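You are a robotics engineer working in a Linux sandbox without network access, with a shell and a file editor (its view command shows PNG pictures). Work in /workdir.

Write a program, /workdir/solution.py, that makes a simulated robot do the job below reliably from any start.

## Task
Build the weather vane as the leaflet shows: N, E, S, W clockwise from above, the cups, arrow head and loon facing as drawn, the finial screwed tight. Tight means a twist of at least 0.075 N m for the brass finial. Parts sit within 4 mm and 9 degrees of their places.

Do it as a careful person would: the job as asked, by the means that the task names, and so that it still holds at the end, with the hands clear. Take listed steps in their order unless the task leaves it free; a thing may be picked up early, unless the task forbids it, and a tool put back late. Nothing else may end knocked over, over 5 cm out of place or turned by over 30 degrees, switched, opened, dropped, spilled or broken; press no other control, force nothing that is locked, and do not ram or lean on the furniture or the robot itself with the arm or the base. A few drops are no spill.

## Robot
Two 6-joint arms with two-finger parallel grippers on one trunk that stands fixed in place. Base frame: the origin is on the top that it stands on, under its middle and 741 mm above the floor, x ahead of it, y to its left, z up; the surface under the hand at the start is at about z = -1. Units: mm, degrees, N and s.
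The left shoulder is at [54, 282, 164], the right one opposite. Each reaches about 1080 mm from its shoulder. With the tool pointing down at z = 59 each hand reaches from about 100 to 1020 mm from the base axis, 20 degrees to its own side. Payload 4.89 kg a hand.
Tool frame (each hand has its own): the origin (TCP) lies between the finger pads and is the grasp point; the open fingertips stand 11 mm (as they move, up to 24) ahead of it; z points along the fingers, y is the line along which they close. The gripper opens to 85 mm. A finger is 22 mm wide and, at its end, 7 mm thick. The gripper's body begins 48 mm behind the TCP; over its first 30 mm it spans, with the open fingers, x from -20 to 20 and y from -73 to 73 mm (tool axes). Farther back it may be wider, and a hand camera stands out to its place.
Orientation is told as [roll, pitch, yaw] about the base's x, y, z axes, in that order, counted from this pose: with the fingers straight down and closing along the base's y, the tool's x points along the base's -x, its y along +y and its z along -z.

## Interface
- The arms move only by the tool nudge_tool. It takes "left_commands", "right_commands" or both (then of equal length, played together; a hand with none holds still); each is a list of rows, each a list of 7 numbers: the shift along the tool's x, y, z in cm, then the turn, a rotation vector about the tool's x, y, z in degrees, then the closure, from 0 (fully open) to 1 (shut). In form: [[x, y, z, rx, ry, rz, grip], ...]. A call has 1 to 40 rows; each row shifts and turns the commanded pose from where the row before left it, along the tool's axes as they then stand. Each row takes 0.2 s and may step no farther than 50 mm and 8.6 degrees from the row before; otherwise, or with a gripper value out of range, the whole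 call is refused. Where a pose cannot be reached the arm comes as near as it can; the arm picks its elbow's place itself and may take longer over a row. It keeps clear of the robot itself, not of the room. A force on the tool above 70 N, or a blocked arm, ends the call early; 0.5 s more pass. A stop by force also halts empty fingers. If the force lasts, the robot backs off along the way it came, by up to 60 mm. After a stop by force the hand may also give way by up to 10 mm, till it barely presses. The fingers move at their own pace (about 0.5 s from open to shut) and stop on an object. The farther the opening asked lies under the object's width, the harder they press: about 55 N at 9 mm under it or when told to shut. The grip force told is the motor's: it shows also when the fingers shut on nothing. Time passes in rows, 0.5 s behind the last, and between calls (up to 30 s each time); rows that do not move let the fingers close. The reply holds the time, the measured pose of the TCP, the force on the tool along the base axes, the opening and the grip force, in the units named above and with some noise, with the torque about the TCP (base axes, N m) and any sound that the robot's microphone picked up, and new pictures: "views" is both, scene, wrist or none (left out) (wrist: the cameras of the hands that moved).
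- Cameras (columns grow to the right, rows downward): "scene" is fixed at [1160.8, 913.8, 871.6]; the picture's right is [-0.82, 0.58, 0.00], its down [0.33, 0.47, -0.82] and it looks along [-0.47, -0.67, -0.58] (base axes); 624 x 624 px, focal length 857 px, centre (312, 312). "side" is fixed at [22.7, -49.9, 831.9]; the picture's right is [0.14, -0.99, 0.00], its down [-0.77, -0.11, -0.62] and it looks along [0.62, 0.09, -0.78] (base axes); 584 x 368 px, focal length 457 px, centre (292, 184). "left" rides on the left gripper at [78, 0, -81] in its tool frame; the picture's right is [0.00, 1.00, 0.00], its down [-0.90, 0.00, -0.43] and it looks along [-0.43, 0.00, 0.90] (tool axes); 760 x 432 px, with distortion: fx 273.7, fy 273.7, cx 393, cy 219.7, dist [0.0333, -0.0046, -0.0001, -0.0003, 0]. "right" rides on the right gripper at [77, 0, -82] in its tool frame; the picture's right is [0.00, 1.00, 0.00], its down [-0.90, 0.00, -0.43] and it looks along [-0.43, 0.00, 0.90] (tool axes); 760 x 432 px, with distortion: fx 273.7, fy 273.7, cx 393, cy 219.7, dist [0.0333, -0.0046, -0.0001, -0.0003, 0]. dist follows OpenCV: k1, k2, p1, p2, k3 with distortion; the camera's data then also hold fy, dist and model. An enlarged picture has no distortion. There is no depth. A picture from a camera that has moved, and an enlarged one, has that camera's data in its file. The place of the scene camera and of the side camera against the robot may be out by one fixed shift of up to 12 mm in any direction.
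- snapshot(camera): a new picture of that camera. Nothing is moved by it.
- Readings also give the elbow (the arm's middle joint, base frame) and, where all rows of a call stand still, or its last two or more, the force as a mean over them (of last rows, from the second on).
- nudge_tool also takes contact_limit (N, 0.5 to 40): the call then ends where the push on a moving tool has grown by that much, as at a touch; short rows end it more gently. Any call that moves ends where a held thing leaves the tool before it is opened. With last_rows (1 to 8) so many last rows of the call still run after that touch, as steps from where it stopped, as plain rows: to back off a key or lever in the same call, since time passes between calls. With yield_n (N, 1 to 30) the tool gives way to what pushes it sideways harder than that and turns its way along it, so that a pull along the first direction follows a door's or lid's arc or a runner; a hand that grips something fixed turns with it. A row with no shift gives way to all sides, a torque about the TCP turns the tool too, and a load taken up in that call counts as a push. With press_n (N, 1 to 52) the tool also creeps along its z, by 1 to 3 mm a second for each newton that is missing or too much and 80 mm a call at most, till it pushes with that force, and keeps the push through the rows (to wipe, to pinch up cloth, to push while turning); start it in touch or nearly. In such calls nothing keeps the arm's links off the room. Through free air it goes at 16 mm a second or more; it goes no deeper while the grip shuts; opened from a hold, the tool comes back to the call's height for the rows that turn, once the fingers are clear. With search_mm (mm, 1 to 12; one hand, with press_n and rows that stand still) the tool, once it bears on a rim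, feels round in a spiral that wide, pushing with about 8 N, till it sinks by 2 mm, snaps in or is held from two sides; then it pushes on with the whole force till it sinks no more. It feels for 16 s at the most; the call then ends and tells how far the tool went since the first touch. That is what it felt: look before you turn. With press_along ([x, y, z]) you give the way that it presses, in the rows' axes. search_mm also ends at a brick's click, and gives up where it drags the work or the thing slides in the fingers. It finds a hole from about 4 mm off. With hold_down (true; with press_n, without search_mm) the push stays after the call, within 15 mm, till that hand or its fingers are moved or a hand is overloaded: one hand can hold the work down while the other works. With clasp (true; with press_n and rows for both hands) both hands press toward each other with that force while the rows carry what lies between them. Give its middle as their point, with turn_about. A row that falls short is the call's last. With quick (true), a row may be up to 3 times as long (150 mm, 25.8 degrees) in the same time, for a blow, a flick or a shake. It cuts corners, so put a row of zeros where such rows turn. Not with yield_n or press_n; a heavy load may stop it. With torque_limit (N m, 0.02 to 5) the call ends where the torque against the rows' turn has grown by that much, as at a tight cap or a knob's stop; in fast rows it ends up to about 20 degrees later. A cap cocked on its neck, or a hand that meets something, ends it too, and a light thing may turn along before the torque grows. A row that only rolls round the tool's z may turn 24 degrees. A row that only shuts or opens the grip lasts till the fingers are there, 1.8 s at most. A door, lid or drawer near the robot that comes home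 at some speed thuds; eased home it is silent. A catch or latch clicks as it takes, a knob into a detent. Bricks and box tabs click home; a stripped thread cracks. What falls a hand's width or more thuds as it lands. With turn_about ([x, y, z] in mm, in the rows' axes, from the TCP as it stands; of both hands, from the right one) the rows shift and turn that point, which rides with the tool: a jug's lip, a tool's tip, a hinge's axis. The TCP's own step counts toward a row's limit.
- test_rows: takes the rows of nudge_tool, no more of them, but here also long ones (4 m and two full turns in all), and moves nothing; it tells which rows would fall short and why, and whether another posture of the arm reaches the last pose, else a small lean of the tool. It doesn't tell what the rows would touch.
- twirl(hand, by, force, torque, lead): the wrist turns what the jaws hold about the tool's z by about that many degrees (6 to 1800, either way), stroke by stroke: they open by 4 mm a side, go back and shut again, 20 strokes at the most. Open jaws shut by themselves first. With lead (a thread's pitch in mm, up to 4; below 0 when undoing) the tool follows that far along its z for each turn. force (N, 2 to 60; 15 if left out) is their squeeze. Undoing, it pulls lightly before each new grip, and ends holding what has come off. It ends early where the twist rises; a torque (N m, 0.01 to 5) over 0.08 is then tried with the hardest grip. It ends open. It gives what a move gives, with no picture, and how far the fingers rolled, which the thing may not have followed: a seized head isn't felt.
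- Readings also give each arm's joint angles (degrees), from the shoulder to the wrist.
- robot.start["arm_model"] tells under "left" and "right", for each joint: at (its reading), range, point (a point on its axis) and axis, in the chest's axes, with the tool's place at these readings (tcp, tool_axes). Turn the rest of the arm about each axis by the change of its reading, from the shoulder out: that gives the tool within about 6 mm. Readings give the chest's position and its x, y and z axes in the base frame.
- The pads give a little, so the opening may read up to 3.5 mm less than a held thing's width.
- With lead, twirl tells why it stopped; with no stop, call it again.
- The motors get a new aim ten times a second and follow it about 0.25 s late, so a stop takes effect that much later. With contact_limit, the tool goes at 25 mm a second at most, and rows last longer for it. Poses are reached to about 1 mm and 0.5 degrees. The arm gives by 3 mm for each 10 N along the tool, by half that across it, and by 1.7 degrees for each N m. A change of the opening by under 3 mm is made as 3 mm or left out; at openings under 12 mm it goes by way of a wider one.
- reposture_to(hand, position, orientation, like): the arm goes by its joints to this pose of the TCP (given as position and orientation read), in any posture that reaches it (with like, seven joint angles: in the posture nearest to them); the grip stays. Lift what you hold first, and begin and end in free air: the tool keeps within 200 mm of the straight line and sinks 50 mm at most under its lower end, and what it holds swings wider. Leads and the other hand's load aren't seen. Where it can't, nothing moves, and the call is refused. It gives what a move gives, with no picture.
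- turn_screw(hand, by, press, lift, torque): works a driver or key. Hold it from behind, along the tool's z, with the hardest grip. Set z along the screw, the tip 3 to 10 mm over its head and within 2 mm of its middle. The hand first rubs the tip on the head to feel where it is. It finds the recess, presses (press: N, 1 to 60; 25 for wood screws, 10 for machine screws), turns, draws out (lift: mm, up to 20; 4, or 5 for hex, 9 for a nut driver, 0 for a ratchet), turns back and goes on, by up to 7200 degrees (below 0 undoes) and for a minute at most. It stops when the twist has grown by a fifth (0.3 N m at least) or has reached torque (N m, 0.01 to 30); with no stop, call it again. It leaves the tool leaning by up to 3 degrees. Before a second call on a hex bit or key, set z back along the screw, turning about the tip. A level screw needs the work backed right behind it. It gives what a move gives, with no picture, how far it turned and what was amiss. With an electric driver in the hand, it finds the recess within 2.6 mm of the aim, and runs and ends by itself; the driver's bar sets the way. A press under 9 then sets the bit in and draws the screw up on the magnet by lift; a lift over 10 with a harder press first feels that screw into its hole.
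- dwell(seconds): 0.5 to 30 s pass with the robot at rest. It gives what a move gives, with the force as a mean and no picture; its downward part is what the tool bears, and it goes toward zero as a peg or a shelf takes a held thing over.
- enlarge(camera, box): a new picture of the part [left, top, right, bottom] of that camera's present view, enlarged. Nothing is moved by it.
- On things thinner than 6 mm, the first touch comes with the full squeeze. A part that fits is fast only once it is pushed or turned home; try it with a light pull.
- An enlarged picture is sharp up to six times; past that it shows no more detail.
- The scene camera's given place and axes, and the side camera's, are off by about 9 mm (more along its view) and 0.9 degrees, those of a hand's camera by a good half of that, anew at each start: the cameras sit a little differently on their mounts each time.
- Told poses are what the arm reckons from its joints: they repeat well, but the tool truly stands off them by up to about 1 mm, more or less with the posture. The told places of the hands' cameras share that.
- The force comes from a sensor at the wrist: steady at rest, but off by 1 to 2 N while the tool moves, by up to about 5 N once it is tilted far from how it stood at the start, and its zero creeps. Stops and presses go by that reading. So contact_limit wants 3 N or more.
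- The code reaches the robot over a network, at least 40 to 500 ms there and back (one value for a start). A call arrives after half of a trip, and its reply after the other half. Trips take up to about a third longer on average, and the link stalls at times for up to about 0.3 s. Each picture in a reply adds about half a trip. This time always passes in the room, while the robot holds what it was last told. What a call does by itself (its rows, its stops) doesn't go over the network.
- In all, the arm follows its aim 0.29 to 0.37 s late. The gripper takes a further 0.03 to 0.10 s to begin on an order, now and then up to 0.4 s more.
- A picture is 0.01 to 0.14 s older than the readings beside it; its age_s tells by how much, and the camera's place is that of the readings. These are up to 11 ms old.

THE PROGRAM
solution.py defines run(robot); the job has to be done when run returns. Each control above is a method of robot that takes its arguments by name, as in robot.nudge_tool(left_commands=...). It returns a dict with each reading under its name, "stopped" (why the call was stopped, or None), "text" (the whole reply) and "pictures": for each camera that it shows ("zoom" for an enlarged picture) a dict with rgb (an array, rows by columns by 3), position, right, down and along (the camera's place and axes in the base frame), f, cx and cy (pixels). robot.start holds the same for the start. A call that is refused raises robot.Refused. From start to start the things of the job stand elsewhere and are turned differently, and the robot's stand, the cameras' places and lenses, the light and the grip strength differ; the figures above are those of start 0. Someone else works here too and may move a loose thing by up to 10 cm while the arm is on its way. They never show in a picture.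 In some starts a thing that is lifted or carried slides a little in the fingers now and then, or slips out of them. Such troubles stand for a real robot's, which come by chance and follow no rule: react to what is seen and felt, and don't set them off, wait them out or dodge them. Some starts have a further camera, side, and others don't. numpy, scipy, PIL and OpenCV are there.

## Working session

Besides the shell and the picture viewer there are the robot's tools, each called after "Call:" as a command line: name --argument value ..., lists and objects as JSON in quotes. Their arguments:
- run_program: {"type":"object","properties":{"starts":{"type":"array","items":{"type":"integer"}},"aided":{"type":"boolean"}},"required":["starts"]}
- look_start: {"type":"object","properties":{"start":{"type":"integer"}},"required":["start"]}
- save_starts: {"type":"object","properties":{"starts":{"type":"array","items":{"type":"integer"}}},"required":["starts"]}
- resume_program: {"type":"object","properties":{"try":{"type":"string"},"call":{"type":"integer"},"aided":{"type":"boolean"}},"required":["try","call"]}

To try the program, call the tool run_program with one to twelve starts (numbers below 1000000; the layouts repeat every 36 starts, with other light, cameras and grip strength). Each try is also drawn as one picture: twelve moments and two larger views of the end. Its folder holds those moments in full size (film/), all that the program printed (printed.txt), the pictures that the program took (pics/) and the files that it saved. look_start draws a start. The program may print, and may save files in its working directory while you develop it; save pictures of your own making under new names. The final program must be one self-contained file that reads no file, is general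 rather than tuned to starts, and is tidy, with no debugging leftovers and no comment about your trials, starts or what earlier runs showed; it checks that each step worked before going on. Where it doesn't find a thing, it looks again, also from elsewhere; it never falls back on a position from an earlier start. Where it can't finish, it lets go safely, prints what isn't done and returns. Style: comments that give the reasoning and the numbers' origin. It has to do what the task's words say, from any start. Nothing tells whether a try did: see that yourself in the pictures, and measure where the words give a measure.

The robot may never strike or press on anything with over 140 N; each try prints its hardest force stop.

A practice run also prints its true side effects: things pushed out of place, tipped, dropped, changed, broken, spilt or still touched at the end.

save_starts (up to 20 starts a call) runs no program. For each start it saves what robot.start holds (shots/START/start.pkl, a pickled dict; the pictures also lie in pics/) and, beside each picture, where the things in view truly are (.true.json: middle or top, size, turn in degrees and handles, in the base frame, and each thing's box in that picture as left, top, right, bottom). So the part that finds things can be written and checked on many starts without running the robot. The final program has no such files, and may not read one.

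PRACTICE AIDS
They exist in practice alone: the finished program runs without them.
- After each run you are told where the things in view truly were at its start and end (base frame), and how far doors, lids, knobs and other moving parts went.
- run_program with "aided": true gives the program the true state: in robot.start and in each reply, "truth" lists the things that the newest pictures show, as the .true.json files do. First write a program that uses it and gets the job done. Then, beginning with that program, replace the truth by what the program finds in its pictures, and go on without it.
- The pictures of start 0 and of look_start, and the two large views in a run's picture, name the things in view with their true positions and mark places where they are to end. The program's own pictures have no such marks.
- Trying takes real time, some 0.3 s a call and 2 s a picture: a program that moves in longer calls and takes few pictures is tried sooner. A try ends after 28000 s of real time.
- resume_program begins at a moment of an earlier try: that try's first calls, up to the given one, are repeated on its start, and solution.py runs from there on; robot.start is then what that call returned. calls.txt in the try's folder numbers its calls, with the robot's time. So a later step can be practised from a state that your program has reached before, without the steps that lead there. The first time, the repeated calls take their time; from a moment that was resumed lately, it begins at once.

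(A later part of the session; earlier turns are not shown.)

```bash
cd /workdir && cut -c1-200 runs/037_start278/log.txt | sed -n '150,460p'
```

```text
  side 0.37 0.83 #68
  free 0.87 0.88 (1.7 1.5 -1.9 |-0.8 0.0 -5.5)
  free 0.87 0.86 (0.7 1.2 -0.7 |-0.9 1.8 -0.8)
  down 131.91 (-0.3 0.2 131.0 |-0.1 -0.1 0.3) [0.6, 0.7, 0.2] 20.30
  down 5 (-0.2 -0.9 4.6 |-0.1 -0.1 0.3) [0.6, -0.1, 0.3] 20.30
   stop: touch
  down -1.50 (0.0 -1.0 1.1 |0.0 -0.1 0.2) [0.5, 0.3, 0.9] 20.30
  track sleeve 0.96 (-0.1 -0.1 0.1 |-0.1 -0.1 0.0) #69
== call 344 t 591.20 cpu 134.80 wall 790.13
room left 14.32 68.42
card 2.70 [-0.4, 0.5, -1.7]
leaflet 0.96 (300.2 -86.5 3.3 |0.0 0.0 79.3) #70
plan rotor left tilts 30.00 30.02 cam 0.50 width 23.81 pinch [0.0, 0.0, 17.46]
  close 0.96 (-0.3 -0.1 0.0 |-0.0 -0.0 -0.1) #71
  shut 24.20 23.81 (-0.1 0.3 0.1 |-0.0 0.0 0.0) [-0.8, -0.1, -1.4]
  track foot 0.95 (-3.5 -1.3 0.0 |-0.0 0.0 0.4) #72
  held 0.94 (0.0 -0.4 0.1 |0.0 -0.1 -0.1) 24.20 #73
  side 0.53 0.52 #74
  free 0.73 0.77 (-2.0 -0.1 2.9 |-1.5 -0.1 -1.2)
  free 0.73 0.79 (-1.2 -0.0 1.7 |0.7 2.1 0.3) !! slid #75
  down 82.30 (0.6 -0.1 81.7 |0.1 -0.1 0.1) [-0.7, -0.4, -2.2] 24.20
  down 5 (-0.3 -0.1 4.7 |0.1 -0.1 0.1) [-0.4, -0.5, -2.9] 24.20
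   stop: touch
  down -1.50 (-0.1 -0.1 1.0 |0.1 -0.1 -0.0) [-0.4, -0.2, -0.9] 24.20
  track rotor 0.96 (0.0 -0.1 1.0 |-0.0 -0.3 -0.0) #76
== call 384 t 658.50 cpu 141.84 wall 871.57
plan cup left tilts 0.00 0.27 cam -0.00 width 16.87 pinch [-0.0, 0.0, 11.26]
  close 0.93 (-0.1 -0.9 -0.0 |0.0 -0.0 0.0) #77
  shut 16.40 16.87 (-0.1 0.3 -0.2 |0.1 -0.3 -0.0) [-0.5, 0.5, 0.1]
   stop: stopped in row 9 (left hand): the held thing left the tool; the comman
!! the left arm was stopped: stopped in row 9 (left hand): the held thing left the tool; the commanded pose is now the measured one
== call 398 t 677.60 cpu 143.65 wall 892.85
!! lost at (181.3 -28.0 128.5 |-0.4 -0.0 -48.4)
  seek [[224.0, -41.0]] #78
  identify cup [0.00 0.92] (242.4 -36.8 6.7 |75.8 -0.2 -86.4) #79
  identify cup [0.00 0.92] (242.4 -36.8 6.7 |75.8 -0.2 -86.4) #80
plan cup left tilts 20.81 55.05 cam -0.36 width 33.73 pinch [4.0, 0.0, 16.65]
  close 0.92 (0.3 0.1 -0.1 |-0.0 0.0 -0.0) #81
  shut 33.50 33.73 (-0.2 -0.2 0.5 |-0.1 0.0 0.0) [0.1, -0.8, -0.8]
  track foot 0.87 (0.7 -0.3 0.0 |-0.0 -0.0 0.0) #82
  track rotor 0.86 (0.5 0.1 0.3 |-0.1 0.4 -0.0) #83
  held 0.93 (-1.3 -1.0 -0.6 |-0.1 0.4 0.4) 33.50 #84
  side 0.29 0.43 #85
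  free 0.68 0.69 (-1.5 -1.0 -0.1 |-0.1 0.4 0.3)
  free 0.68 0.69 (-3.1 0.8 -1.9 |1.1 -8.1 5.4)
  down 6.40 (0.1 -0.6 6.0 |-0.1 0.2 0.0) [-1.1, 1.6, 0.2] 33.50
  down -1.50 (0.3 -0.5 -0.8 |-0.2 0.2 0.0) [-1.9, 1.5, 0.8] 33.50
  track rotor 0.92 (0.0 -0.2 -0.0 |-0.2 0.2 -0.5) #86
  track cup 0.96 (-0.3 -0.4 0.2 |0.2 -0.4 0.5) #87
== call 440 t 729.10 cpu 154.01 wall 954.46
plan cup left tilts 0.00 0.49 cam -0.00 width 16.87 pinch [-0.0, 0.0, 11.26]
  close 0.94 (0.0 -0.6 -0.0 |-0.0 -0.0 0.0) #88
  shut 16.40 16.87 (0.3 0.2 -0.1 |-0.2 0.0 -0.1) [0.3, 0.4, -0.1]
  track foot 0.94 (0.2 0.2 -0.0 |0.0 0.0 -0.1) #89
  track rotor 0.95 (-0.4 -0.3 -0.4 |0.5 -0.2 0.1) #90
  held 0.93 (-0.3 -0.2 0.1 |0.2 -0.3 -0.9) 16.40 #91
  side 0.28 0.43 #92
  free 0.68 0.85 (-2.4 -0.5 3.0 |0.0 -0.3 1.4) !! slid #93
  free 0.85 0.84 (-2.4 -0.5 3.0 |0.0 -0.2 1.5)
  down 6.40 (-0.9 0.1 7.6 |-0.1 0.1 0.1) [-0.2, -0.3, 2.9] 16.40
  down 5 (-0.9 0.0 7.3 |-0.0 0.2 0.1) [-0.7, 0.6, 9.0] 16.40
   stop: touch
  down -1.50 (-1.0 -0.3 7.6 |-0.1 0.1 0.1) [0.5, 0.0, 2.5] 16.40
   stop: touch
  down -1.50 (-0.7 0.0 7.6 |-0.1 0.1 0.1) [0.7, -0.3, 1.9] 16.40
!! the cup caught 8 mm over its place
== call 465 t 759.80 cpu 157.76 wall 1017.17
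  track foot 0.96 (-0.1 -0.1 -0.0 |0.0 0.0 0.0) #94
  track rotor 0.96 (0.2 -0.0 -0.1 |-0.3 0.2 -0.4) #95
  held 0.91 (0.1 -0.1 -0.0 |0.0 0.2 0.1) 16.40 #96
  side 0.42 0.69 #97
  free 0.80 0.79 (-0.0 -0.1 0.2 |0.0 0.2 0.3)
  free 0.80 0.79 (-0.1 -0.1 0.2 |0.0 0.5 0.3)
  down 6.40 (-0.1 -0.7 7.9 |-0.1 0.1 -0.1) [0.0, 0.2, 2.5] 16.40
  down 5 (-0.2 -0.8 7.5 |-0.1 0.2 -0.1) [-0.8, 1.1, 8.6] 16.40
   stop: touch
  down -1.50 (-0.3 -1.0 7.8 |-0.1 0.1 -0.1) [0.2, 0.2, 2.0] 16.40
   stop: touch
  down -1.50 (-0.4 -1.0 7.8 |-0.1 0.2 -0.1) [0.2, -0.2, 1.5] 16.40
!! the cup caught 8 mm over its place
== call 483 t 779.90 cpu 159.90 wall 1087.80
  held 0.92 (0.0 0.1 -0.1 |-0.0 0.1 0.1) 16.40 #98
  side 0.40 0.74 #99
  free 0.83 0.86 (0.2 0.2 -0.4 |-0.0 0.1 -0.1)
  free 0.83 0.86 (0.2 0.2 -0.4 |-0.0 0.1 -0.1)
  down 6.50 (0.8 -0.7 6.4 |-0.2 -0.3 0.1) [0.7, 0.6, 0.3] 16.40
   stop: touch
  down -1.50 (1.4 -0.3 0.7 |-0.2 -0.4 0.0) [0.4, 1.0, -0.1] 16.40
  seek [[388.0, 54.0]] #100
  identify cup [0.95] (385.7 79.6 12.9 |0.2 0.2 0.7) #101
  identify cup [0.95] (385.7 79.6 12.9 |0.2 0.2 0.7) #102
plan cup left tilts 0.26 0.35 cam 0.00 width 16.87 pinch [0.0, 0.0, 11.26]
  close 0.96 (0.3 -0.3 0.0 |-0.0 -0.0 -0.0) #103
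  shut 16.40 16.87 (-0.2 0.0 -0.4 |0.1 0.0 -0.1) [0.4, 0.4, -0.4]
  track foot 0.95 (0.1 0.1 -0.0 |0.0 0.0 -0.1) #104
  track rotor 0.95 (0.1 -0.1 -0.0 |0.2 -0.0 -0.7) #105
  held 0.93 (-0.0 -0.5 -0.1 |0.3 -0.2 0.3) 16.40 #106
  side 0.25 0.56 #107
  free 0.93 0.94 (-0.1 -0.5 -0.2 |0.6 -0.2 0.3)
  free 0.93 0.94 (0.5 -0.5 -0.8 |0.6 -1.2 -0.2)
  down 6.40 (0.2 -0.0 6.5 |-0.1 -0.1 0.0) [-0.7, 2.0, 0.9] 16.40
   stop: touch
  down -1.50 (0.9 -0.3 4.3 |-0.0 -0.3 0.0) [0.3, 0.1, -0.4] 16.40
  down -1.50 (1.0 0.2 -1.3 |-0.0 -0.4 0.0) [-0.1, 1.8, 0.6] 16.40
  track rotor 0.94 (0.0 -0.2 0.1 |-0.4 -0.1 0.3) #108
  track cup 0.96 (0.4 0.5 -0.1 |-0.3 -0.2 0.0) #109
== call 537 t 845.60 cpu 166.97 wall 1229.14
plan cup left tilts 0.00 0.38 cam -0.00 width 16.87 pinch [-0.0, 0.0, 11.26]
  close 0.94 (-0.1 -0.2 -0.0 |0.0 -0.0 0.0) #110
  shut 16.40 16.87 (0.0 -0.5 0.2 |-0.1 0.0 -0.0) [0.6, 0.3, 0.0]
  track foot 0.93 (-0.6 0.6 -0.0 |-0.0 0.0 0.0) #111
  track rotor 0.94 (0.1 0.8 -0.5 |-0.3 -0.5 0.2) #112
  held 0.94 (0.0 -1.0 0.1 |0.3 -0.2 -0.4) 16.00 #113
  side 0.46 0.59 #114
  free 0.77 0.75 (6.3 -2.3 -5.4 |2.2 -0.2 -0.0)
  free 0.77 0.77 (7.5 -2.4 -6.4 |1.6 -1.4 -0.0)
  down 6.40 (0.1 0.6 6.1 |0.3 -0.3 0.3) [1.0, 0.7, 0.2] 16.00
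  down -1.50 (-0.2 0.5 -0.7 |0.3 -0.2 0.3) [1.2, 0.8, 2.0] 16.00
  track rotor 0.96 (-0.4 0.2 -0.1 |0.3 0.1 0.7) #115
  track cup 0.95 (0.4 0.1 0.1 |-0.4 -0.1 -0.7) #116
== call 569 t 893.40 cpu 175.90 wall 1315.68
plan small ball left tilts 0.00 0.05 cam -0.00 width 31.75 pinch [-0.0, 0.0, 14.34]
  close 0.92 (-0.9 0.3 -0.0 |0.0 0.0 0.0) #117
  shut 30.80 31.75 (0.2 -0.1 -0.5 |-0.1 0.1 -0.3) [0.6, 0.4, -0.1]
  track foot 0.94 (0.0 -0.3 -0.0 |-0.0 0.0 -0.0) #118
  held 0.94 (0.1 -0.5 0.4 |-0.0 0.2 0.0) 30.80 #119
  side 0.12 0.00 #120
  free 0.94 0.94 (-0.1 -0.5 0.7 |-0.0 0.2 -0.0)
  free 0.94 0.94 (-0.0 -0.5 0.7 |-0.0 0.8 0.0)
  down 60.48 (-0.0 -0.2 59.5 |0.2 0.1 0.1) [0.5, -0.1, -0.2] 30.80
  down 5 (0.2 0.1 4.0 |0.2 0.1 0.1) [1.0, -0.2, 0.1] 30.80
  down -1.50 (0.4 -0.1 0.5 |0.1 0.1 0.1) [0.2, 0.7, 4.7] 30.80
  track small ball 0.95 (-0.3 -0.4 0.2 |0.0 -0.3 0.0) #121
== call 595 t 931.80 cpu 179.44 wall 1377.81
plan ring left tilts 0.74 0.05 cam -0.01 width 21.83 pinch [-0.0, 0.0, 21.06]
  close 0.90 (-0.1 0.2 0.0 |-0.0 0.0 0.0) #122
  shut 21.80 21.83 (1.0 0.2 -0.5 |0.0 0.6 0.2) [0.3, 0.3, -0.5]
  track foot 0.95 (0.2 0.0 -0.0 |-0.0 0.0 0.0) #123
  held 0.94 (0.2 -0.3 0.5 |-0.0 0.0 -0.0) 21.80 #124
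  side 0.09 0.00 #125
  free 0.94 0.94 (-0.1 -0.3 0.9 |-0.2 0.0 -0.1)
  free 0.94 0.94 (-0.3 -0.3 1.2 |-0.2 -0.5 -0.1)
  down 34.68 (0.1 -0.0 34.4 |-0.3 -0.0 -0.1) [0.4, 0.5, -0.2] 21.80
  down 5 (0.1 0.1 4.9 |-0.3 -0.0 -0.1) [0.4, 0.1, -0.1] 21.80
  down -1.50 (0.1 0.3 0.0 |-0.0 0.2 -0.1) [1.1, -0.2, 4.0] 21.80
  track ring 0.80 (0.1 0.3 0.1 |-0.7 0.3 -0.0) #126
== call 623 t 969.70 cpu 184.79 wall 1429.84
plan bar left tilts 15.00 14.96 cam 0.26 width 23.81 pinch [0.0, 0.0, 17.46]
  close 0.96 (2.5 3.4 0.0 |-0.0 -0.0 0.5) #127
  shut 24.20 23.81 (-0.0 0.3 0.0 |-0.0 0.1 0.1) [0.2, 1.0, 0.9]
  track foot 0.96 (-0.2 0.3 -0.0 |0.0 -0.0 0.0) #128
  held 0.94 (-0.0 -0.3 -0.1 |-0.0 0.1 -0.0) 24.20 #129
  side 0.53 0.70 #130
  free 0.82 0.83 (0.1 -0.4 -0.2 |1.2 0.1 0.3)
  free 0.82 0.83 (3.3 -0.4 -0.2 |0.5 -0.4 0.2)
  down 26.74 (0.6 -0.4 26.9 |-0.0 -0.3 0.0) [0.9, -0.4, -0.2] 24.20
  down 5 (0.8 0.2 4.7 |-0.0 -0.3 0.0) [0.7, 0.9, -0.2] 24.20
  down -1.50 (0.4 0.2 0.7 |-0.1 -0.3 0.1) [1.6, 3.7, 4.8] 24.20
  track bar 0.92 (0.3 -0.1 0.7 |-0.5 0.3 0.1) #131
== call 652 t 1015.80 cpu 189.64 wall 1497.69
plan loon left tilts 0.00 0.55 cam 0.00 width 4.96 pinch [0.0, 0.0, 11.29]
  close 0.95 (-0.7 -0.4 0.0 |0.0 0.0 -0.0) #132
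  shut 4.70 4.96 (0.3 0.4 0.7 |0.3 -0.1 -0.1) [0.6, 0.5, 0.0]
  track foot 0.93 (0.2 -0.3 0.0 |0.0 0.0 -0.0) #133
  track bar 0.97 (-0.4 0.2 0.0 |1.1 -1.2 -0.3) #134
  held 0.87 (0.1 -0.0 0.1 |0.1 -0.0 0.0) 4.70 #135
  side 0.59 0.45 #136
  free 0.66 0.82 (-6.5 0.1 -3.1 |-0.0 -0.0 0.2) !! slid #137
  free 0.66 0.85 (-5.6 0.5 -2.3 |-1.6 1.4 -0.4) !! slid #138
   stop: touch
  down 6.40 (0.4 -0.6 11.1 |0.1 -0.1 -0.1) [0.9, 0.8, 2.4] 4.70
  down 6.40 (0.3 -1.1 9.1 |0.0 -0.1 -0.1) [0.6, 0.9, 6.7] 4.70
  down 5 (0.4 -1.2 7.1 |-0.1 0.0 -0.1) [0.8, 0.4, 12.1] 4.70
   stop: touch
  down -1.50 (0.4 -1.8 8.8 |-0.3 0.2 -0.1) [0.2, 0.1, 5.3] 4.70
   stop: touch
  down -1.50 (0.1 -1.2 9.2 |0.0 -0.1 -0.1) [0.4, 0.1, 4.5] 4.70
!! the loon caught 9 mm over its place
== call 682 t 1060.00 cpu 193.77 wall 1590.45
  track foot 0.94 (-0.3 0.1 0.0 |0.0 0.0 -0.0) #139
  track bar 0.95 (0.5 -0.1 0.3 |0.2 0.5 0.6) #140
  held 0.85 (-0.0 0.3 0.0 |0.1 -0.0 -0.2) 4.70 #141
  side 0.61 0.86 #142
  free 0.85 0.84 (-0.3 -0.0 -0.7 |1.5 -0.0 0.1)
  free 0.85 0.84 (-0.6 -0.0 -0.4 |1.6 -1.1 0.3)
  down 6.40 (0.2 -0.7 9.0 |-0.2 0.0 -0.1) [0.9, 0.7, 5.1] 4.70
  down 5 (0.2 -0.9 7.1 |-0.2 0.1 -0.1) [0.6, 1.3, 8.6] 4.70
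   stop: touch
  down -1.50 (-0.2 -2.0 8.0 |-0.5 0.2 -0.1) [0.5, 0.5, 5.3] 4.70
   stop: touch
  down -1.50 (-0.2 -1.3 8.3 |-0.1 0.0 -0.1) [0.7, 0.1, 4.6] 4.70
!! the loon caught 8 mm over its place
== call 701 t 1083.60 cpu 196.50 wall 1658.69
  held 0.83 (-0.0 -0.1 -0.0 |0.0 0.0 -0.0) 4.70 #143
  side 0.57 0.63 #144
  free 0.73 0.90 (3.7 -0.4 0.1 |1.4 0.0 0.2) !! slid #145
  free 0.90 0.90 (3.3 -0.5 0.2 |1.5 -0.5 0.4)
  down 6.50 (0.4 0.4 6.7 |-0.2 0.3 0.2) [0.8, 0.8, 0.3] 4.70
   stop: touch
  down -1.50 (0.4 -0.2 2.2 |-0.2 0.3 0.2) [0.8, 0.5, 1.4] 4.70
   stop: touch
  down -1.50 (0.4 -0.2 2.2 |-0.2 0.3 0.2) [1.1, 0.5, 1.1] 4.70
  track stand 0.66 (-0.5 0.3 -0.0 |-0.0 -0.0 -0.0) #146
  seek [[364.0, -180.0] [291.0, -171.0]] #147
  identify loon [0.95] (327.2 -161.2 13.1 |-0.1 -0.3 0.4) #148
  identify loon [0.95] (327.2 -161.2 13.1 |-0.1 -0.3 0.4) #149
plan loon left tilts 0.32 0.97 cam -0.01 width 4.96 pinch [-0.0, 0.0, 11.29]
  close 0.96 (-0.2 -0.0 0.0 |0.0 -0.0 -0.1) #150
  shut 4.70 4.96 (0.0 -0.3 0.1 |-0.2 -0.2 0.0) [0.6, 0.2, 0.2]
  track foot 0.97 (0.1 -0.2 0.0 |-0.0 -0.0 0.1) #151
  track bar 0.96 (0.0 -0.0 0.1 |-0.1 -0.4 0.1) #152
  held 0.85 (-0.1 -0.8 -0.0 |0.0 0.0 0.2) 4.70 #153
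  side 0.60 0.49 #154
  free 0.67 0.85 (-5.3 -0.2 -2.7 |-1.7 0.0 -0.3) !! slid #155
  free 0.85 0.85 (-6.2 -0.5 -3.8 |-0.6 0.6 0.0)
  down 6.40 (0.3 -0.5 9.1 |-0.4 0.2 -0.1) [0.7, 0.7, 5.2] 4.70
  down 5 (0.3 -0.6 6.9 |-0.5 0.2 -0.1) [1.1, 1.5, 8.5] 4.70
   stop: touch
  down -1.50 (-0.1 -0.5 7.7 |-0.6 0.3 -0.2) [0.7, 0.0, 5.1] 4.70
   stop: touch
  down -1.50 (-0.2 -0.9 8.0 |-0.3 0.0 -0.1) [0.6, 0.2, 5.1] 4.70
!! the loon caught 8 mm over its place
== call 753 t 1154.10 cpu 205.51 wall 1786.50
  track foot 0.97 (0.0 0.1 0.0 |0.0 -0.0 -0.0) #156
  track bar 0.94 (0.0 -0.0 0.0 |-0.2 -0.0 0.2) #157
  held 0.86 (-0.0 0.5 0.0 |0.1 -0.0 -0.1) 4.70 #158
  side 0.61 0.87 #159
  free 0.86 0.85 (-1.0 0.1 -0.8 |1.2 -0.0 0.6)
  free 0.86 0.86 (-0.7 0.2 -0.9 |1.2 0.5 0.4)
  down 6.40 (-0.5 -0.5 9.2 |-0.1 0.0 0.3) [1.3, 0.1, 4.7] 4.70
  down 5 (-0.4 -0.8 7.2 |-0.1 0.0 0.3) [0.6, 0.7, 9.1] 4.70
   stop: touch
  down -1.50 (-0.3 -1.3 7.5 |-0.3 0.2 0.2) [0.9, 0.4, 5.7] 4.70
   stop: touch
  down -1.50 (-0.4 -1.0 8.1 |0.0 -0.1 0.2) [0.6, -0.2, 5.2] 4.70
!! the loon caught 8 mm over its place
== call 769 t 1174.80 cpu 208.03 wall 1844.22
  held 0.86 (-0.0 -0.5 0.0 |0.0 0.0 -0.0) 4.70 #160
  side 0.56 0.63 #161
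  free 0.75 0.90 (2.8 -0.8 0.2 |1.1 0.0 0.3) !! slid #162
  free 0.90 0.89 (3.0 -0.8 0.2 |1.1 0.1 0.3)
   stop: touch
  down 6.50 (2.1 -0.0 10.4 |-0.0 -0.2 0.1) [1.6, 2.1, 1.0] 4.70
  down 6.50 (2.0 -0.4 7.4 |0.1 -0.4 0.1) [1.1, 4.3, 1.2] 4.70
  down 5 (2.2 0.2 4.3 |0.1 -0.2 0.1) [1.5, 4.7, 0.8] 4.70
   stop: touch
  down -1.50 (2.3 -0.1 2.4 |0.2 -0.2 0.1) [1.3, 3.9, 1.4] 4.70
   stop: touch
  down -1.50 (2.2 -0.2 2.4 |0.3 -0.5 0.0) [1.1, 3.7, 1.5] 4.70
  track stand 0.69 (-0.3 -0.4 -0.0 |-0.0 -0.0 0.0) #163
  seek [[366.0, -182.0] [292.0, -170.0]] #164
  identify loon [0.95] (326.8 -161.1 13.5 |-0.2 -0.3 0.3) #165
  identify loon [0.95] (326.8 -161.1 13.5 |-0.2 -0.3 0.3) #166
plan loon left tilts 0.33 1.00 cam -0.00 width 4.96 pinch [-0.0, 0.0, 11.29]
  close 0.96 (0.4 -0.2 0.0 |0.0 0.0 -0.1) #167
  shut 4.70 4.96 (-0.2 0.7 0.5 |0.0 -0.0 -0.2) [0.4, 0.3, 0.2]
  track foot 0.94 (-0.4 0.6 -0.0 |0.0 0.0 -0.2) #168
  track bar 0.94 (0.0 -0.3 -0.2 |-1.0 0.2 0.9) #169
  held 0.88 (-0.0 0.5 0.0 |-0.0 0.0 -0.2) 4.70 #170
  side 0.59 0.40 #171
  free 0.64 0.84 (-6.3 0.7 -2.9 |-0.2 0.0 0.1) !! slid #172
  free 0.64 0.85 (-6.1 0.7 -3.1 |-0.3 0.7 -0.1) !! slid #173
  down 6.40 (-0.1 0.5 6.8 |0.2 0.1 -0.2) [0.5, 0.4, 0.5] 4.70
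  down -1.50 (-0.3 0.6 -1.6 |0.2 0.1 -0.2) [0.3, 0.1, 0.1] 4.70
  track bar 0.94 (0.2 -0.2 0.3 |1.1 -2.5 -0.4) #174
  track loon 0.90 (0.4 0.9 -0.0 |0.1 0.4 0.6) #175
== call 827 t 1250.90 cpu 217.82 wall 1960.17
plan arrow left tilts 0.00 3.22 cam -0.00 width 5.95 pinch [-0.0, 0.0, 11.31]
  close 0.96 (-0.7 -0.1 -0.0 |0.0 0.0 0.0) #176
  shut 5.90 5.95 (-0.3 -0.1 -0.1 |-0.3 0.1 -0.1) [0.3, 0.0, 0.4]
  track foot 0.94 (0.8 -1.3 0.0 |0.0 -0.0 0.1) #177
  track bar 0.92 (-0.1 0.3 -0.2 |-2.0 0.1 -0.0) #178
  held 0.90 (0.4 0.0 0.2 |-0.0 0.1 -0.6) 5.90 #179
  side 0.49 0.60 #180
  free 0.75 0.79 (-1.6 0.1 3.5 |-0.2 0.1 -1.3)
  free 0.75 0.79 (-0.7 0.2 0.9 |-1.0 1.5 -0.7)
  down 6.40 (-0.1 0.8 6.5 |0.3 -0.2 -0.1) [0.6, 0.2, 0.6] 5.90
  down -1.50 (-0.4 0.6 -1.1 |0.3 -0.1 -0.1) [0.4, -0.3, 0.6] 5.90
  track bar 0.87 (-0.1 0.2 0.0 |1.4 0.1 0.6) #181
  track arrow 0.77 (-1.1 -0.7 -0.1 |-1.2 1.8 -0.6) #182
== call 853 t 1282.10 cpu 222.06 wall 2009.82
room right -35.41 135.96
card 2.70 [-0.8, -0.4, -1.9]
leaflet 0.96 (322.5 33.9 3.3 |0.0 0.0 79.9) #183
plan finial right tilts 10.14 10.05 cam 0.18 width 24.21 pinch [-8.0, 0.0, 21.43]
  close 0.79 (1.9 0.3 0.0 |0.0 0.0 0.0) #184
  shut 25.40 24.21 (0.1 0.0 -0.5 |-0.0 0.1 -0.4) [0.5, 0.3, 1.1]
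  track foot 0.89 (1.1 3.7 -0.0 |-0.0 -0.0 -0.6) #185
  held 0.89 (0.0 1.5 0.3 |-0.1 0.0 -0.2) 25.40 #186
  side 0.96 0.92 #187
  free 0.90 0.90 (-0.5 1.7 0.9 |-0.2 0.0 -0.7)
  free 0.90 0.90 (-0.5 1.7 0.9 |-0.4 0.4 -0.0)
   stop: touch
  down 5 (0.0 -0.8 7.0 |0.1 -0.2 -0.3) [0.3, -1.3, 0.4] 25.40
  down 5 (0.1 -0.8 7.0 |0.1 -0.2 -0.3) [1.7, -3.0, 2.5] 25.40
  down 5 (0.1 -0.8 7.0 |0.1 -0.2 -0.3) [1.0, -3.6, 6.9] 25.40
   stop: touch
  down -1.50 (0.1 -0.8 7.0 |0.1 -0.2 -0.3) [0.6, -0.8, 0.8] 25.40
  track finial 0.84 (0.5 -0.5 -1.4 |0.2 0.1 0.0) #188
  stroke (-0.3 -1.4 -0.4 |0.2 0.0 34.7) [4.2, -0.3, 2.2] 0.00 25.40
  stroke (0.5 0.4 -1.0 |0.1 -0.1 34.9) [4.8, 0.6, 1.6] -0.02 25.40
  stroke (0.5 -0.6 0.3 |-0.2 0.0 34.9) [5.1, 2.7, 0.9] -0.02 25.00
  stroke (0.5 1.0 -0.5 |0.4 0.0 35.0) [4.9, 2.6, 0.0] 0.00 25.40
  stroke (-0.2 -0.6 -0.7 |0.1 -0.1 35.1) [5.3, 0.2, 1.1] 0.01 25.40
  stroke (-0.2 0.3 -0.7 |0.2 0.1 34.8) [4.7, 0.3, 1.8] -0.01 25.00
  stroke (0.2 0.4 0.1 |0.1 -0.1 35.3) [5.1, 3.3, 1.0] -0.02 25.40
  stroke (0.1 0.2 -0.8 |0.2 0.1 35.1) [4.0, -1.2, 2.5] 0.00 25.40
  stroke (0.3 0.1 0.4 |0.1 -0.2 34.7) [4.0, -0.6, 2.0] -0.01 25.40
  stroke (0.0 -0.0 0.2 |0.0 0.2 35.3) [4.7, 0.0, 0.1] -0.01 25.40
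  stroke (-1.1 0.7 -0.3 |0.2 -0.4 34.4) [4.5, 2.7, 0.2] -0.01 25.00
  stroke (1.6 0.8 0.7 |-0.2 0.4 35.7) [3.8, -2.1, -0.1] -0.02 25.70
```

```bash
cd /workdir && cat src/g_build.py
```

```text
# ------------------------------------------------------------------------------------------------
# Building
# ------------------------------------------------------------------------------------------------

HOVER = 12.0  # a part waits this high over the mast's tip or a socket's mouth
DROP = 5.0  # where the fingers have no room, a part that is well in may fall the last bit
PUSH = 40.0  # pushed farther, a part would turn and leave the fingertips
STROKE = 35  # the fingers may roll this far from square to the bar before they near the loon's beak
ASKEW = 6.0  # degrees: the 9 allowed, less three times the error of a measurement
PATIENCE = 1000  # seconds after which a step isn't tried again; one try takes 60, with a search 300
TIGHT = 0.125  # N m: the 0.075 asked for, and five times the error of a mean reading


class Job(Bench):
    def persist(self, action, *arguments, tries=3):
        """Do something, and after a mishap try again."""
        began = max(arm.clock for arm in self.arms)
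        for left in reversed(range(tries)):
            try:
                return action(*arguments)
            except Mishap as mishap:
                log("!!", str(mishap))  # dev
                snap(self, "_%d" % _calls[0])  # dev
                self.take_stock()
                if not left or self.worker.clock > began + PATIENCE:
                    raise
                print(f"Trying again, since {mishap}.")

    def take_stock(self):
        """Let things come to rest, feel whether the load is still there, and back off from a tight spot."""
        reply = self.robot.dwell(seconds=3)
        for arm in self.arms:
            arm.read(reply)
            if arm.load and not arm.feels_something():
                part = arm.load.part
                part.last_seen, arm.load = arm.tool @ arm.load.held, None
                log("!! lost at", inverse(self.board) @ part.last_seen)  # dev
                arm.open_to(arm.gap + 2 * PLAY)
                if part.is_over_target(part.last_seen):
                    part.place = part.target
            if self.room(arm).clearance(arm.tool) < 2:
                arm.follow([shifted(arm.tool, (0, 0, 30))], contact_limit=5)

    def measure_foot(self):
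        self.find_foot()
        self.calibrate(self.right)
        self.find_leaflet()
        self.calibrate(self.left)
        self.calibrate_scene()

    def prepare(self):
        for arm in self.arms:
            arm.go(shifted(arm.tool, (0, 0, 450 - arm.tool[2, 3])), self.parking(arm), speed=240)
        self.persist(self.find_leaflet)
        self.persist(self.measure_foot)
        self.leaflet_home = self.leaflet.place
        for design, (_, carrier, seat) in zip(designs(), steps()):
            carrier = next(thing for thing in (self.foot, *self.parts) if thing.name == carrier)
            self.parts.append(Part(design, self.scale, carrier, seat))
        self.persist(self.survey)

    # Taking a part, and setting it down

    def plan(self, arm, part, targets, depth):
        plan = choose_grasp(self.room(arm, [part], part.middle), part, part.place, targets, depth + HOVER)
        log("plan", part.name, arm.name, *(("tilts", tilt_of(plan.pick @ plan.grasp), tilt_of(plan.put @ plan.grasp), "cam", (plan.pick @ plan.grasp)[2, 0], "width", plan.width, "pinch", plan.pinch) if plan else ()))  # dev
        return plan

    def straddle(self, part, plan):
        """Bring the open fingers down round a part, after a last look at it. Tells whether they got there."""
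        arm, part.place = plan.arm, plan.pick
        if arm.gap > plan.width + 2 * PLAY:
            arm.open_to(plan.width + 2 * PLAY)
        self.travel(arm, shifted(plan.pick @ plan.grasp, (0, 0, RISE)))
        arm.open_to(plan.width + 2 * PLAY)
        if self.shown(arm, part, arm.tool) > 0.2:  # under the vane it may be hidden
            sight = self.sight(arm, part)
            place, score = confirm(sight, part.shape, [part.place], ON_LEVEL)
            log("  close", score, inverse(part.place) @ place, sight[0], part.shape, place)  # dev
            if score < SURE:
                part.place = None
                raise Mishap(f"the {part.name} is no longer where it was")
            part.place = place
        tool, part.last_seen = part.place @ plan.grasp, part.place
        arm.follow([shifted(tool, (0, 0, RISE - 10)), tool], contact_limit=5)
        if distance(arm.tool, tool)[0] > 3:
            return False
        arm.settle(tool)
        return True

    def take(self, part, plan):
        arm, is_down = plan.arm, self.straddle(part, plan)
        place, part.place = part.place, None
        if is_down:
            arm.open_to(plan.width - 9)  # the full squeeze
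        log("  shut", arm.gap, plan.width, inverse(place @ plan.grasp) @ arm.tool, arm.force)  # dev
        if not (is_down and arm.feels_something() and arm.gap < plan.width + 3):
            arm.open_to(plan.width + 2 * PLAY)
            arm.go(shifted(place @ plan.grasp, (0, 0, RISE)), speed=50)
            raise Mishap(f"the fingers missed the {part.name}")
        arm.load = Load(part, inverse(arm.tool) @ place, plan.pinch)
        arm.go(shifted(arm.tool, (0, 0, 30)), speed=40)

    @staticmethod
    def draw_off(arm):
        """A load that is on the mast, or in its socket, has to go straight up before it goes anywhere else."""
        part, place = arm.load.part, arm.tool @ arm.load.held
        rise = part.depth + HOVER - (inverse(part.target) @ place)[2, 3]
        if part.is_over_target(place) and rise > 2:
            arm.go(shifted(arm.tool, rise * part.target[:3, 2]), contact_limit=12)

    def see_load(self, arm):
        """Measure how the part sits in the fingers. Tells whether it could be made out.

        It slides in the plane of the pads, which the hand's own camera sees edge on, so the room's
        camera looks too. It counts as having slid only where that fits the pictures clearly better.
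        """
        load = arm.load
        shape, frame, place = load.part.shape, arm.tool @ pose(load.pinch), arm.tool @ load.held
        sights = [(arm.look(carry(place, shape.corners), margin=12), [arm.fingers])]
        place, score = refine(sights, shape, place, (0.3, 1, 0.3, 0.3, 0.3, 1), frame=frame)
        log("  held", score, inverse(arm.tool) @ place @ inverse(load.held), arm.gap, sights[0][0], shape, place)  # dev
        if self.scene:
            view = self.scene.look(carry(place, shape.corners), margin=20)
            screens = [(hand_shape(round(arm.gap)), arm.tool), *placed(self.things([self.leaflet]))]
            if Outline(view, shape, place, screens).shown > 0.25:
                sights.append((view, screens))
            log("  side", Outline(view, shape, place, screens).shown, agreement(view, shape, place, screens), view, shape, arm.tool, place)  # dev
        best = np.mean([agreement(view, shape, place, screens) for view, screens in sights])
        # Most likely it has sunk; less so, tipped between the pads; least, done both by much.
        sunk = [pose(mm * way) for mm in (0, 6, 12, 18) for way in (UP, -frame[2, :3])]
        tipped = [pose(turn=turn * Y_AXIS) for turn in (0, 12, -12, 24, -24)]
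        both = [pose((x, 0, z)) @ turn for x, z, turn in product((0, 8, -8), (0, 8, -8), tipped)]
        for moves, turning in ((sunk, 0), (tipped[:3], 8), (both, 8)):
            if moves is both and score > SURE + 0.05:
                break
            starts = [frame @ move @ inverse(frame) @ place for move in moves]
            slid, better = best_fit(sights, shape, starts, (4, 1, 4, 1.5, turning, 3), narrowing(6), frame)
            log("  free", best, better, inverse(frame) @ slid @ inverse(load.held) @ pose(load.pinch), *(("!! slid", sights[0][0], shape, slid) if better > best + 0.1 / len(sights) else ()))  # dev
            from_hand = agreement(sights[0][0], shape, slid, sights[0][1])
            if better > best + 0.1 / len(sights) and from_hand > score - 0.02:
                place, score, best = slid, from_hand, better
        if score > SURE - 0.05:
            load.held = inverse(arm.tool) @ place
        return score > SURE - 0.05

    def lower(self, arm, target, depth, axis=UP):
        """Let the load down along an axis through the target till it bears. Tells how far short (mm) it stays."""
        def short():
            return (arm.tool - seat)[:3, 3] @ axis

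        seat = target @ inverse(arm.load.held)
        entry = shifted(seat, (depth + 4) * axis)
        arm.go(shifted(seat, (depth + HOVER) * axis), entry, speed=50)
        arm.settle(entry)
        # Slowly where it enters and where it comes to bear: a stop takes a third of a second.
        stops = [np.inf]
        for height, speed, force in ((max(depth - 6, 5), 6, 6), (5, 25, 9), (-1.5, 6, 6)):
            while short() > height + 2:
                stopped = arm.follow([shifted(arm.tool, (height - short()) * axis)], speed, contact_limit=force)
                log("  down", height, inverse(target) @ arm.tool @ arm.load.held, arm.force, arm.gap)  # dev
                if not stopped:
                    break
                # Rubbing on the mast stops it too, but not twice at the same height.
                stops.append(short())
                if stops[-1] < 2 or stops[-1] > stops[-2] - 2 or not arm.feels_something():
                    return stops[-1]
        return short()

    def let_go(self, arm, rise):
        part = arm.load.part
        part.place = part.last_seen = arm.tool @ arm.load.held
        arm.load = None
        arm.open_to(arm.gap + 2 * PLAY)
        self.withdraw(arm, max(rise, RISE))

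    @staticmethod
    def withdraw(arm, rise):
        back = arm.tool @ pose((0, 0, -12))
        arm.go(back, shifted(back, (0, 0, 15)), speed=50)
        arm.go(shifted(back, (0, 0, rise)), speed=120)

    def set_down(self, arm, place):
        """Put the load on the table, or back into its holder."""
        part = arm.load.part
        self.draw_off(arm)
        self.travel(arm, shifted(place @ inverse(arm.load.held), (0, 0, PEG + HOVER + 8)))
        self.see_load(arm)
        self.lower(arm, place, PEG)
        self.let_go(arm, 0)
        part.place = None  # it may have settled otherwise

    def openness(self, part, spots):
        """How far each spot is from the other things and from the board's edge; off the board, below zero."""
        gaps = self.from_above(part).query(spots[:, :2])[0]
        return np.where([self.is_off_board(spot) for spot in spots], -gaps, gaps)

    def push(self, arm, part):
        """With no room round a part, the shut fingertips push it towards the open. Tells if they could."""
        centre, level = carry(part.place, part.shape.skin.mean(0)), part.corners[:, 2].min()
        ways, fingers = circle(PUSH, 0, 24), fingers_shape(0)
        arm.open_to(0)
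        room, others = self.room(arm, (), centre), self.room(arm, [part], centre)
        room.level = others.level = room.level - 3  # so that the part and the tips count as clear of the table
        needed = min(others.round_shape(part.shape, part.place), 3) - 1
        for way in ways[np.argsort(-self.openness(part, centre + ways))]:
            if any(others.round_shape(part.shape, shifted(part.place, way * k / 8)) < needed for k in range(1, 9)):
                continue
            for tilt, yaw in product((0, 30, 45, 60), range(90, 450, 30)):
                tool = tool_axes(np.degrees(np.arctan2(way[1], way[0])) + yaw, tilt)
                lowest = carry(tool, fingers.corners)[:, 2].min()
                tool[:3, 3] = *(centre - tool[:3, 2] * fingertip(0))[:2], level + 2 - lowest
                behind = (shifted(tool, -away * unit(way)) for away in np.arange(10, part.shape.radius + 25, 2))
                start = next((tool for tool in behind if room.round_shape(fingers, tool) > 3), None)
                if (start is not None and all(room.clearance(shifted(start, z * UP)) > 3 for z in (0, 15, 30, RISE))
                        and all(others.clearance(shifted(start, way * k / 4)) > 3 for k in range(1, 5))):
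                    log("push", part.name, carry(inverse(self.board), centre + way)[:2], tilt, yaw)  # dev
                    self.travel(arm, shifted(start, RISE * UP))
                    part.place, part.last_seen = None, shifted(part.place, way)
                    if not arm.follow([start], contact_limit=5):
                        arm.follow([shifted(start, way)], speed=15, contact_limit=6)
                        arm.go(start, speed=50)
                    arm.go(shifted(start, RISE * UP))
                    return True
        return False

    def shift(self, arm, part):
        """Lay a part anew: on its stand, else in the open and so that it can be taken on. Tells if it could."""
        spots = grid(self.board, (-320, 321), (-130, 101), 20)
        spot = spots[np.argmax(self.openness(part, spots) - np.linalg.norm(spots - part.middle, axis=1) / 8)]
        goals, stands = [(part.lookalikes(shifted(part.target, DROP * UP)), PEG)], []
        if part.stand and part.stand.place is not None:
            stands.append([shifted(part.stand.place, DROP * UP * bool(part.fold)) @ spin(yaw) @ part.laid_out
                           for yaw in range(0, 360, 90)])
            goals.insert(0, (stands[0], PEG))
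        room = self.room(arm, [part])

        def leads_on(place):
            return part.carrier is self.foot or any(
                choose_grasp(room, part, place, targets, depth + HOVER) for targets, depth in goals)

        def has_room(yaw):
            return room.round_shape(part.shape, pose(spot + 4 * UP) @ spin(yaw) @ part.layings()[0]) > 3

        def in_the_open():
            for rest in part.layings():
                places = [pose(spot) @ spin(yaw) @ rest for yaw in range(0, 360, 45) if has_room(yaw)]
                if places and self.plan(arm, part, places, PEG):
                    yield from ([place] for place in places if leads_on(place))

        for targets in chain(stands, in_the_open()):
            plan = self.plan(arm, part, targets, PEG)
            if plan:
                self.take(part, plan)
                self.set_down(arm, plan.put)
                return True
        return False

    def take_for_target(self, arm, part):
        for drop in (part.thread, max(part.thread, DROP)):
            target = part.target @ pose(drop * UP)
            plan = self.plan(arm, part, part.lookalikes(target), part.depth - drop)
            if plan:
                turn = inverse(target) @ plan.put
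                plan.grasp, plan.pick = turn @ plan.grasp, plan.pick @ inverse(turn)
                self.take(part, plan)
                return True
        return False

    def fetch(self, part):
        """Take it so that it can be brought to its place; one that lies badly is moved or turned first."""
        for _ in range(4):
            for arm in self.nearest_first(part.middle):
                self.make_room(arm)
                if self.take_for_target(arm, part):
                    return
                if self.shift(arm, part) or self.push(arm, part):
                    break
            else:
                break
            self.find_lost(part)
        part.place = None
        raise Mishap(f"there is no way to bring the {part.name} to its place")

    # Putting a part on the vane

    def lookout(self, arm, hover, carrier):
        """A pose near the hovering one from which the camera sees past the load to foot and carrier."""
        room, options = self.room(arm), []
        back = unit(hover[:3, 0] * (-1, -1, 0))
        offsets = [away * back for away in (0, 40, 80, 120, 160, -60)] + [y * hover[:3, 1] for y in (50, -50, 90, -90)]
        for offset in (offset + up * UP for offset in offsets for up in (20, 60)):
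            tool = shifted(hover, offset)
            if room.clearance(tool) > 14:
                shown = min(self.shown(arm, self.foot, tool), 0.5) + min(self.shown(arm, carrier, tool), 0.6)
                options.append((shown - np.linalg.norm(offset) / 600, tool))
        return max(options, key=lambda option: option[0], default=(0, hover))[1]

    def put(self, arm):
        load, part = arm.load, arm.load.part

        def over(height):
            return part.target @ pose(height * UP) @ inverse(load.held)

        def is_behind_mast(tool):
            """Whether the mast comes within 12 mm of the nearer half of the camera's ray to the load."""
            tool = inverse(self.foot.place) @ tool
            return self.mast.depth(np.linspace(carry(tool @ load.held, part.shape.middle),
                                               (tool @ arm.mount)[:3, 3], 40)[20:]).max() > -12

        self.draw_off(arm)
        self.travel(arm, self.lookout(arm, over(part.depth + HOVER), part.carrier))
        self.see_vane(arm, part.carrier)
        waiting = over(part.depth + HOVER + 8)
        while is_behind_mast(waiting):
            waiting = shifted(waiting, 5 * UP)
        self.travel(arm, waiting)
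        if not arm.feels_something() or not self.see_load(arm):
            raise Mishap(f"the {part.name} isn't in the fingers as it was")
        room, hand = self.room(arm), hand_shape(round(arm.gap))
        blocked = [height + 1 for height in (*range(12), *np.arange(12, part.depth + HOVER, 8))
                   if room.round_shape(hand, over(height)) < 0.3 or room.round_arm(over(height)) < -8]
        drop = max(blocked, default=0)
        if drop > max(DROP, part.thread) + 2:
            raise Mishap(f"the {part.name} has slid too far in the fingers")
        short = drop + self.lower(arm, part.target @ pose(drop * UP), part.depth - drop, part.target[:3, 2])
        if not arm.feels_something():
            raise Mishap(f"the {part.name} slipped out")
        if short > max(part.thread + 2.5, drop + 1.5, DROP):
            raise Mishap(f"the {part.name} caught {short:.0f} mm over its place")
        if part.thread:
            mast = pose(part.target[:3, 3])
            turned_on = [mast @ spin(-yaw) @ inverse(mast) @ arm.tool for yaw in range(0, STROKE + 1, 5)]
            hand = hand_shape(round(arm.gap + 2 * PLAY))
            arm.go(arm.tool, *takewhile(lambda tool: min(room.round_shape(hand, tool), room.round_arm(tool)) > 2,
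                                        turned_on))
        self.let_go(arm, part.depth + HOVER)
        part.place = part.target

    def screw(self, arm, finial):
        """Turn the finial home in short strokes; twirl's long ones would sweep the loon round."""
        finial.place = shifted(finial.target, (0, 0, finial.depth))
        if not self.track(arm, finial, (0.7, 0.7, 5, 1, 1, 0), 6):
            finial.place = None
            raise Mishap("the finial isn't on the mast")
        width, bar = finial.pinches[0][2], next(part for part in self.parts if part.name == "bar")
        # The pads end 3 mm over its seat, off the bar's hub; it slides down between them as it turns.
        ways = [pose(finial.target[:3, 3]) @ spin(yaw_of(bar.place) + yaw) @ pose((0, 0, fingertip(width) + 3))
                @ STRAIGHT_DOWN for yaw in (0, 180)]
        ways = [tool for tool in ways if all(arm.chain.solve(tool @ spin(yaw)) is not None
                                             for yaw in range(-STROKE, STROKE + 1, 5))]
        if not ways:
            raise Mishap("the wrist can't roll far enough over the finial")
        square_on = min(ways, key=lambda tool: distance(tool, arm.tool)[1])
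        self.travel(arm, shifted(square_on, (0, 0, RISE)))
        arm.open_to(width + 8)
        arm.go(square_on, contact_limit=5)
        zero, squeeze = arm.mean_twist(), 3  # a light squeeze: the pads slip before the thread can strip
        for _ in range(55):  # its 9 mm of thread at 1.25 mm a turn take up to 37 strokes
            arm.go(square_on @ spin(-STROKE), speed=20)
            arm.open_to(width - squeeze)
            stopped = arm.send([spin(2 * STROKE / 10)] * 10, torque_limit=0.07)
            log("  stroke", inverse(square_on) @ arm.tool, arm.force, arm.twist, arm.gap)  # dev
            is_there = arm.feels_something()
            twist = self.tighten(arm, square_on @ spin(STROKE), zero) if stopped and is_there else zero
            arm.open_to(width + 8)
            if stopped:
                zero = arm.mean_twist()  # the sensor's zero creeps
                log("  twist", twist, zero)  # dev
            twist -= zero
            if twist > TIGHT or not is_there:
                break
            if twist > 0.08:  # the pads have slipped
                squeeze = min(squeeze + 1, 9)
        arm.go(square_on, shifted(square_on, (0, 0, RISE)), speed=50)
        finial.place = finial.target
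        if twist <= TIGHT:
            raise Mishap("the finial doesn't come tight")
        print(f"The finial is tight, at {twist:.2f} N m.")

    @staticmethod
    def tighten(arm, end, zero):
        """Turn on degree by degree, and tell the highest twist that lasted for three readings.

        A push of 5 N helps to keep the foot from turning along.
        """
        arm.send([pose((0, 0, 1))] * 2)
        twists, enough = [zero] * 3, zero + TIGHT + 0.02
        while distance(arm.tool, end)[1] > 2 and len(twists) < 3 * STROKE and np.mean(twists[-3:]) < enough:
            arm.send([spin(0.5 * (twists[-1] < enough + 0.01))] * 2)
            twists.append(arm.twist)
            log("  step", arm.twist, arm.force)  # dev
            if len(twists) == 8 and np.mean(twists[-4:]) < zero + 0.05:  # it was only a rough spot in the thread
                break
        return np.convolve(twists, np.ones(3) / 3, "valid").max()

    def see_seated(self, arm, part):
        expected, has_arms = part.place, part.carrier is self.foot and part.fold
        if not self.see_arms(arm, part.carrier):
            return False
        expected = shifted(expected, (part.place - expected)[2, 3] * UP)  # an arm's dip is seen well, its roll less so
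        return self.track(arm, part, *((ON_MAST, 4, 0) if has_arms else (IN_SEAT, 2, None, [expected])))

    def check_seat(self, arm, part):
        part.place = min(part.lookalikes(part.place), key=lambda place: distance(place, part.target)[1])
        part.seated = True  # seated, it goes along with what carries it
        if not self.see_seated(arm, part):
            sought_at = part.place
            self.see_vane(arm, part.carrier)  # all of it may have been moved
            if distance(sought_at, part.place)[0] < 1.5 or not self.see_seated(arm, part):
                part.place, part.last_seen = None, part.target
        if part.place is None or not part.is_home(part.place):
            part.seated = False
            raise Mishap(f"the {part.name} isn't at its place")

    def straighten(self, part):
        """Lead an ornament round the mast, with the arm that carries it, till both are turned as drawn.

        The fingers stay just off its faces: a grip would jam it, and jerk the others out of their sockets.
        """
        arm, carrier, mast = self.worker, part.carrier, pose(self.foot.place[:3, 3])
        swing = wrap(yaw_of(carrier.target) - yaw_of(carrier.place))
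        twist = wrap(yaw_of(part.target) - yaw_of(part.place))
        if max(abs(swing), abs(twist), abs(swing + twist)) < ASKEW:
            return
        plan = self.plan(arm, part, [part.place], 0)
        log("!! askew", part.name, swing, twist)  # dev
        if not plan or plan.width != part.pinches[0][2]:
            return
        place, part.seated = part.place, False
        if self.straddle(part, plan):
            arm.open_to(plan.width + 1)
            untwisted = pose(place[:3, 3], twist * UP) @ pose(-place[:3, 3]) @ arm.tool
            arc = [mast @ spin(yaw) @ inverse(mast) for yaw in np.linspace(0, swing, 2 + int(abs(swing) / 4))]
            room = self.room(arm, [carrier, *(other for other in self.parts if other.carrier is carrier)])
            arc = arc[:1] + list(takewhile(lambda turn: room.clearance(turn @ untwisted) > 2, arc[1:]))
            arm.follow([turn @ untwisted for turn in arc], speed=8, contact_limit=5)
            self.relocate(carrier, arc[-1] @ carrier.place)
            arm.open_to(plan.width + 2 * PLAY)
        part.place = part.target
        self.withdraw(arm, RISE)
        self.check_seat(arm, part)

    def fit(self, part):
        """Go on with a step from wherever it stands."""
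        if self.worker.load and self.worker.load.tries >= 2:
            self.set_down(self.worker, part.last_seen)
        if not self.worker.load:
            self.find_lost(part)
            if not part.is_home(part.place):
                self.fetch(part)
        if self.worker.load:
            self.worker.load.tries += 1
            self.put(self.worker)
        if part.thread:
            self.screw(self.worker, part)
        self.check_seat(self.worker, part)
        if part.carrier is not self.foot:
            self.straighten(part)

    def find_lost(self, needed):
        """A part whose place isn't known may be in the hand's way, so each is sought, though only one is needed."""
        def seek():
            for part in (needed, *self.parts):
                if part.place is None and not part.was_sought:
                    self.find(part)

        seek()
        if needed.place is None:
            for part in self.parts:  # it may have been taken for another, so all the loose ones are sought anew
                if not part.seated:
                    part.place = None
            self.survey()
            seek()
        if needed.place is None:
            needed.was_sought = False
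            raise Mishap(f"the {needed.name} is not to be seen")

    def inspect(self):
        """Look over what stands loose in the vane's sockets: fit() leaves alone what still sits well."""
        self.left.has_heard_thud = self.right.has_heard_thud = False
        for part in self.parts:
            if part.seated and part.carrier is not self.foot:
                self.persist(self.fit, part, tries=6)

    def tidy_up(self):
        if self.worker.load:
            self.set_down(self.worker, self.worker.load.part.last_seen)
        if self.leaflet_home is not None:
            self.move_leaflet(self.leaflet_home)
        for arm in self.arms:
            self.park(arm)

    def build(self):
        self.prepare()
        for part in self.parts:
            if part.seated: continue  # dev
            snap(self)  # dev
            self.persist(self.fit, part, tries=10)
            if part is self.parts[-1] or any(arm.has_heard_thud for arm in self.arms):
                self.inspect()
        if any(arm.has_heard_thud for arm in self.arms):
            self.inspect()

    def run(self):
        for stage in (self.build, lambda: self.persist(self.tidy_up)):
            try:
                stage()
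            except (Mishap, self.robot.Refused) as mishap:
                print(f"Stopped, since {mishap}.")
        undone = [part.name for part in self.parts if not part.seated] if self.parts else ["all parts"]
        print(f"Not fitted: {', '.join(undone)}." if undone else "The weather vane is built.")


def run(robot):
    Job(robot).run()
```

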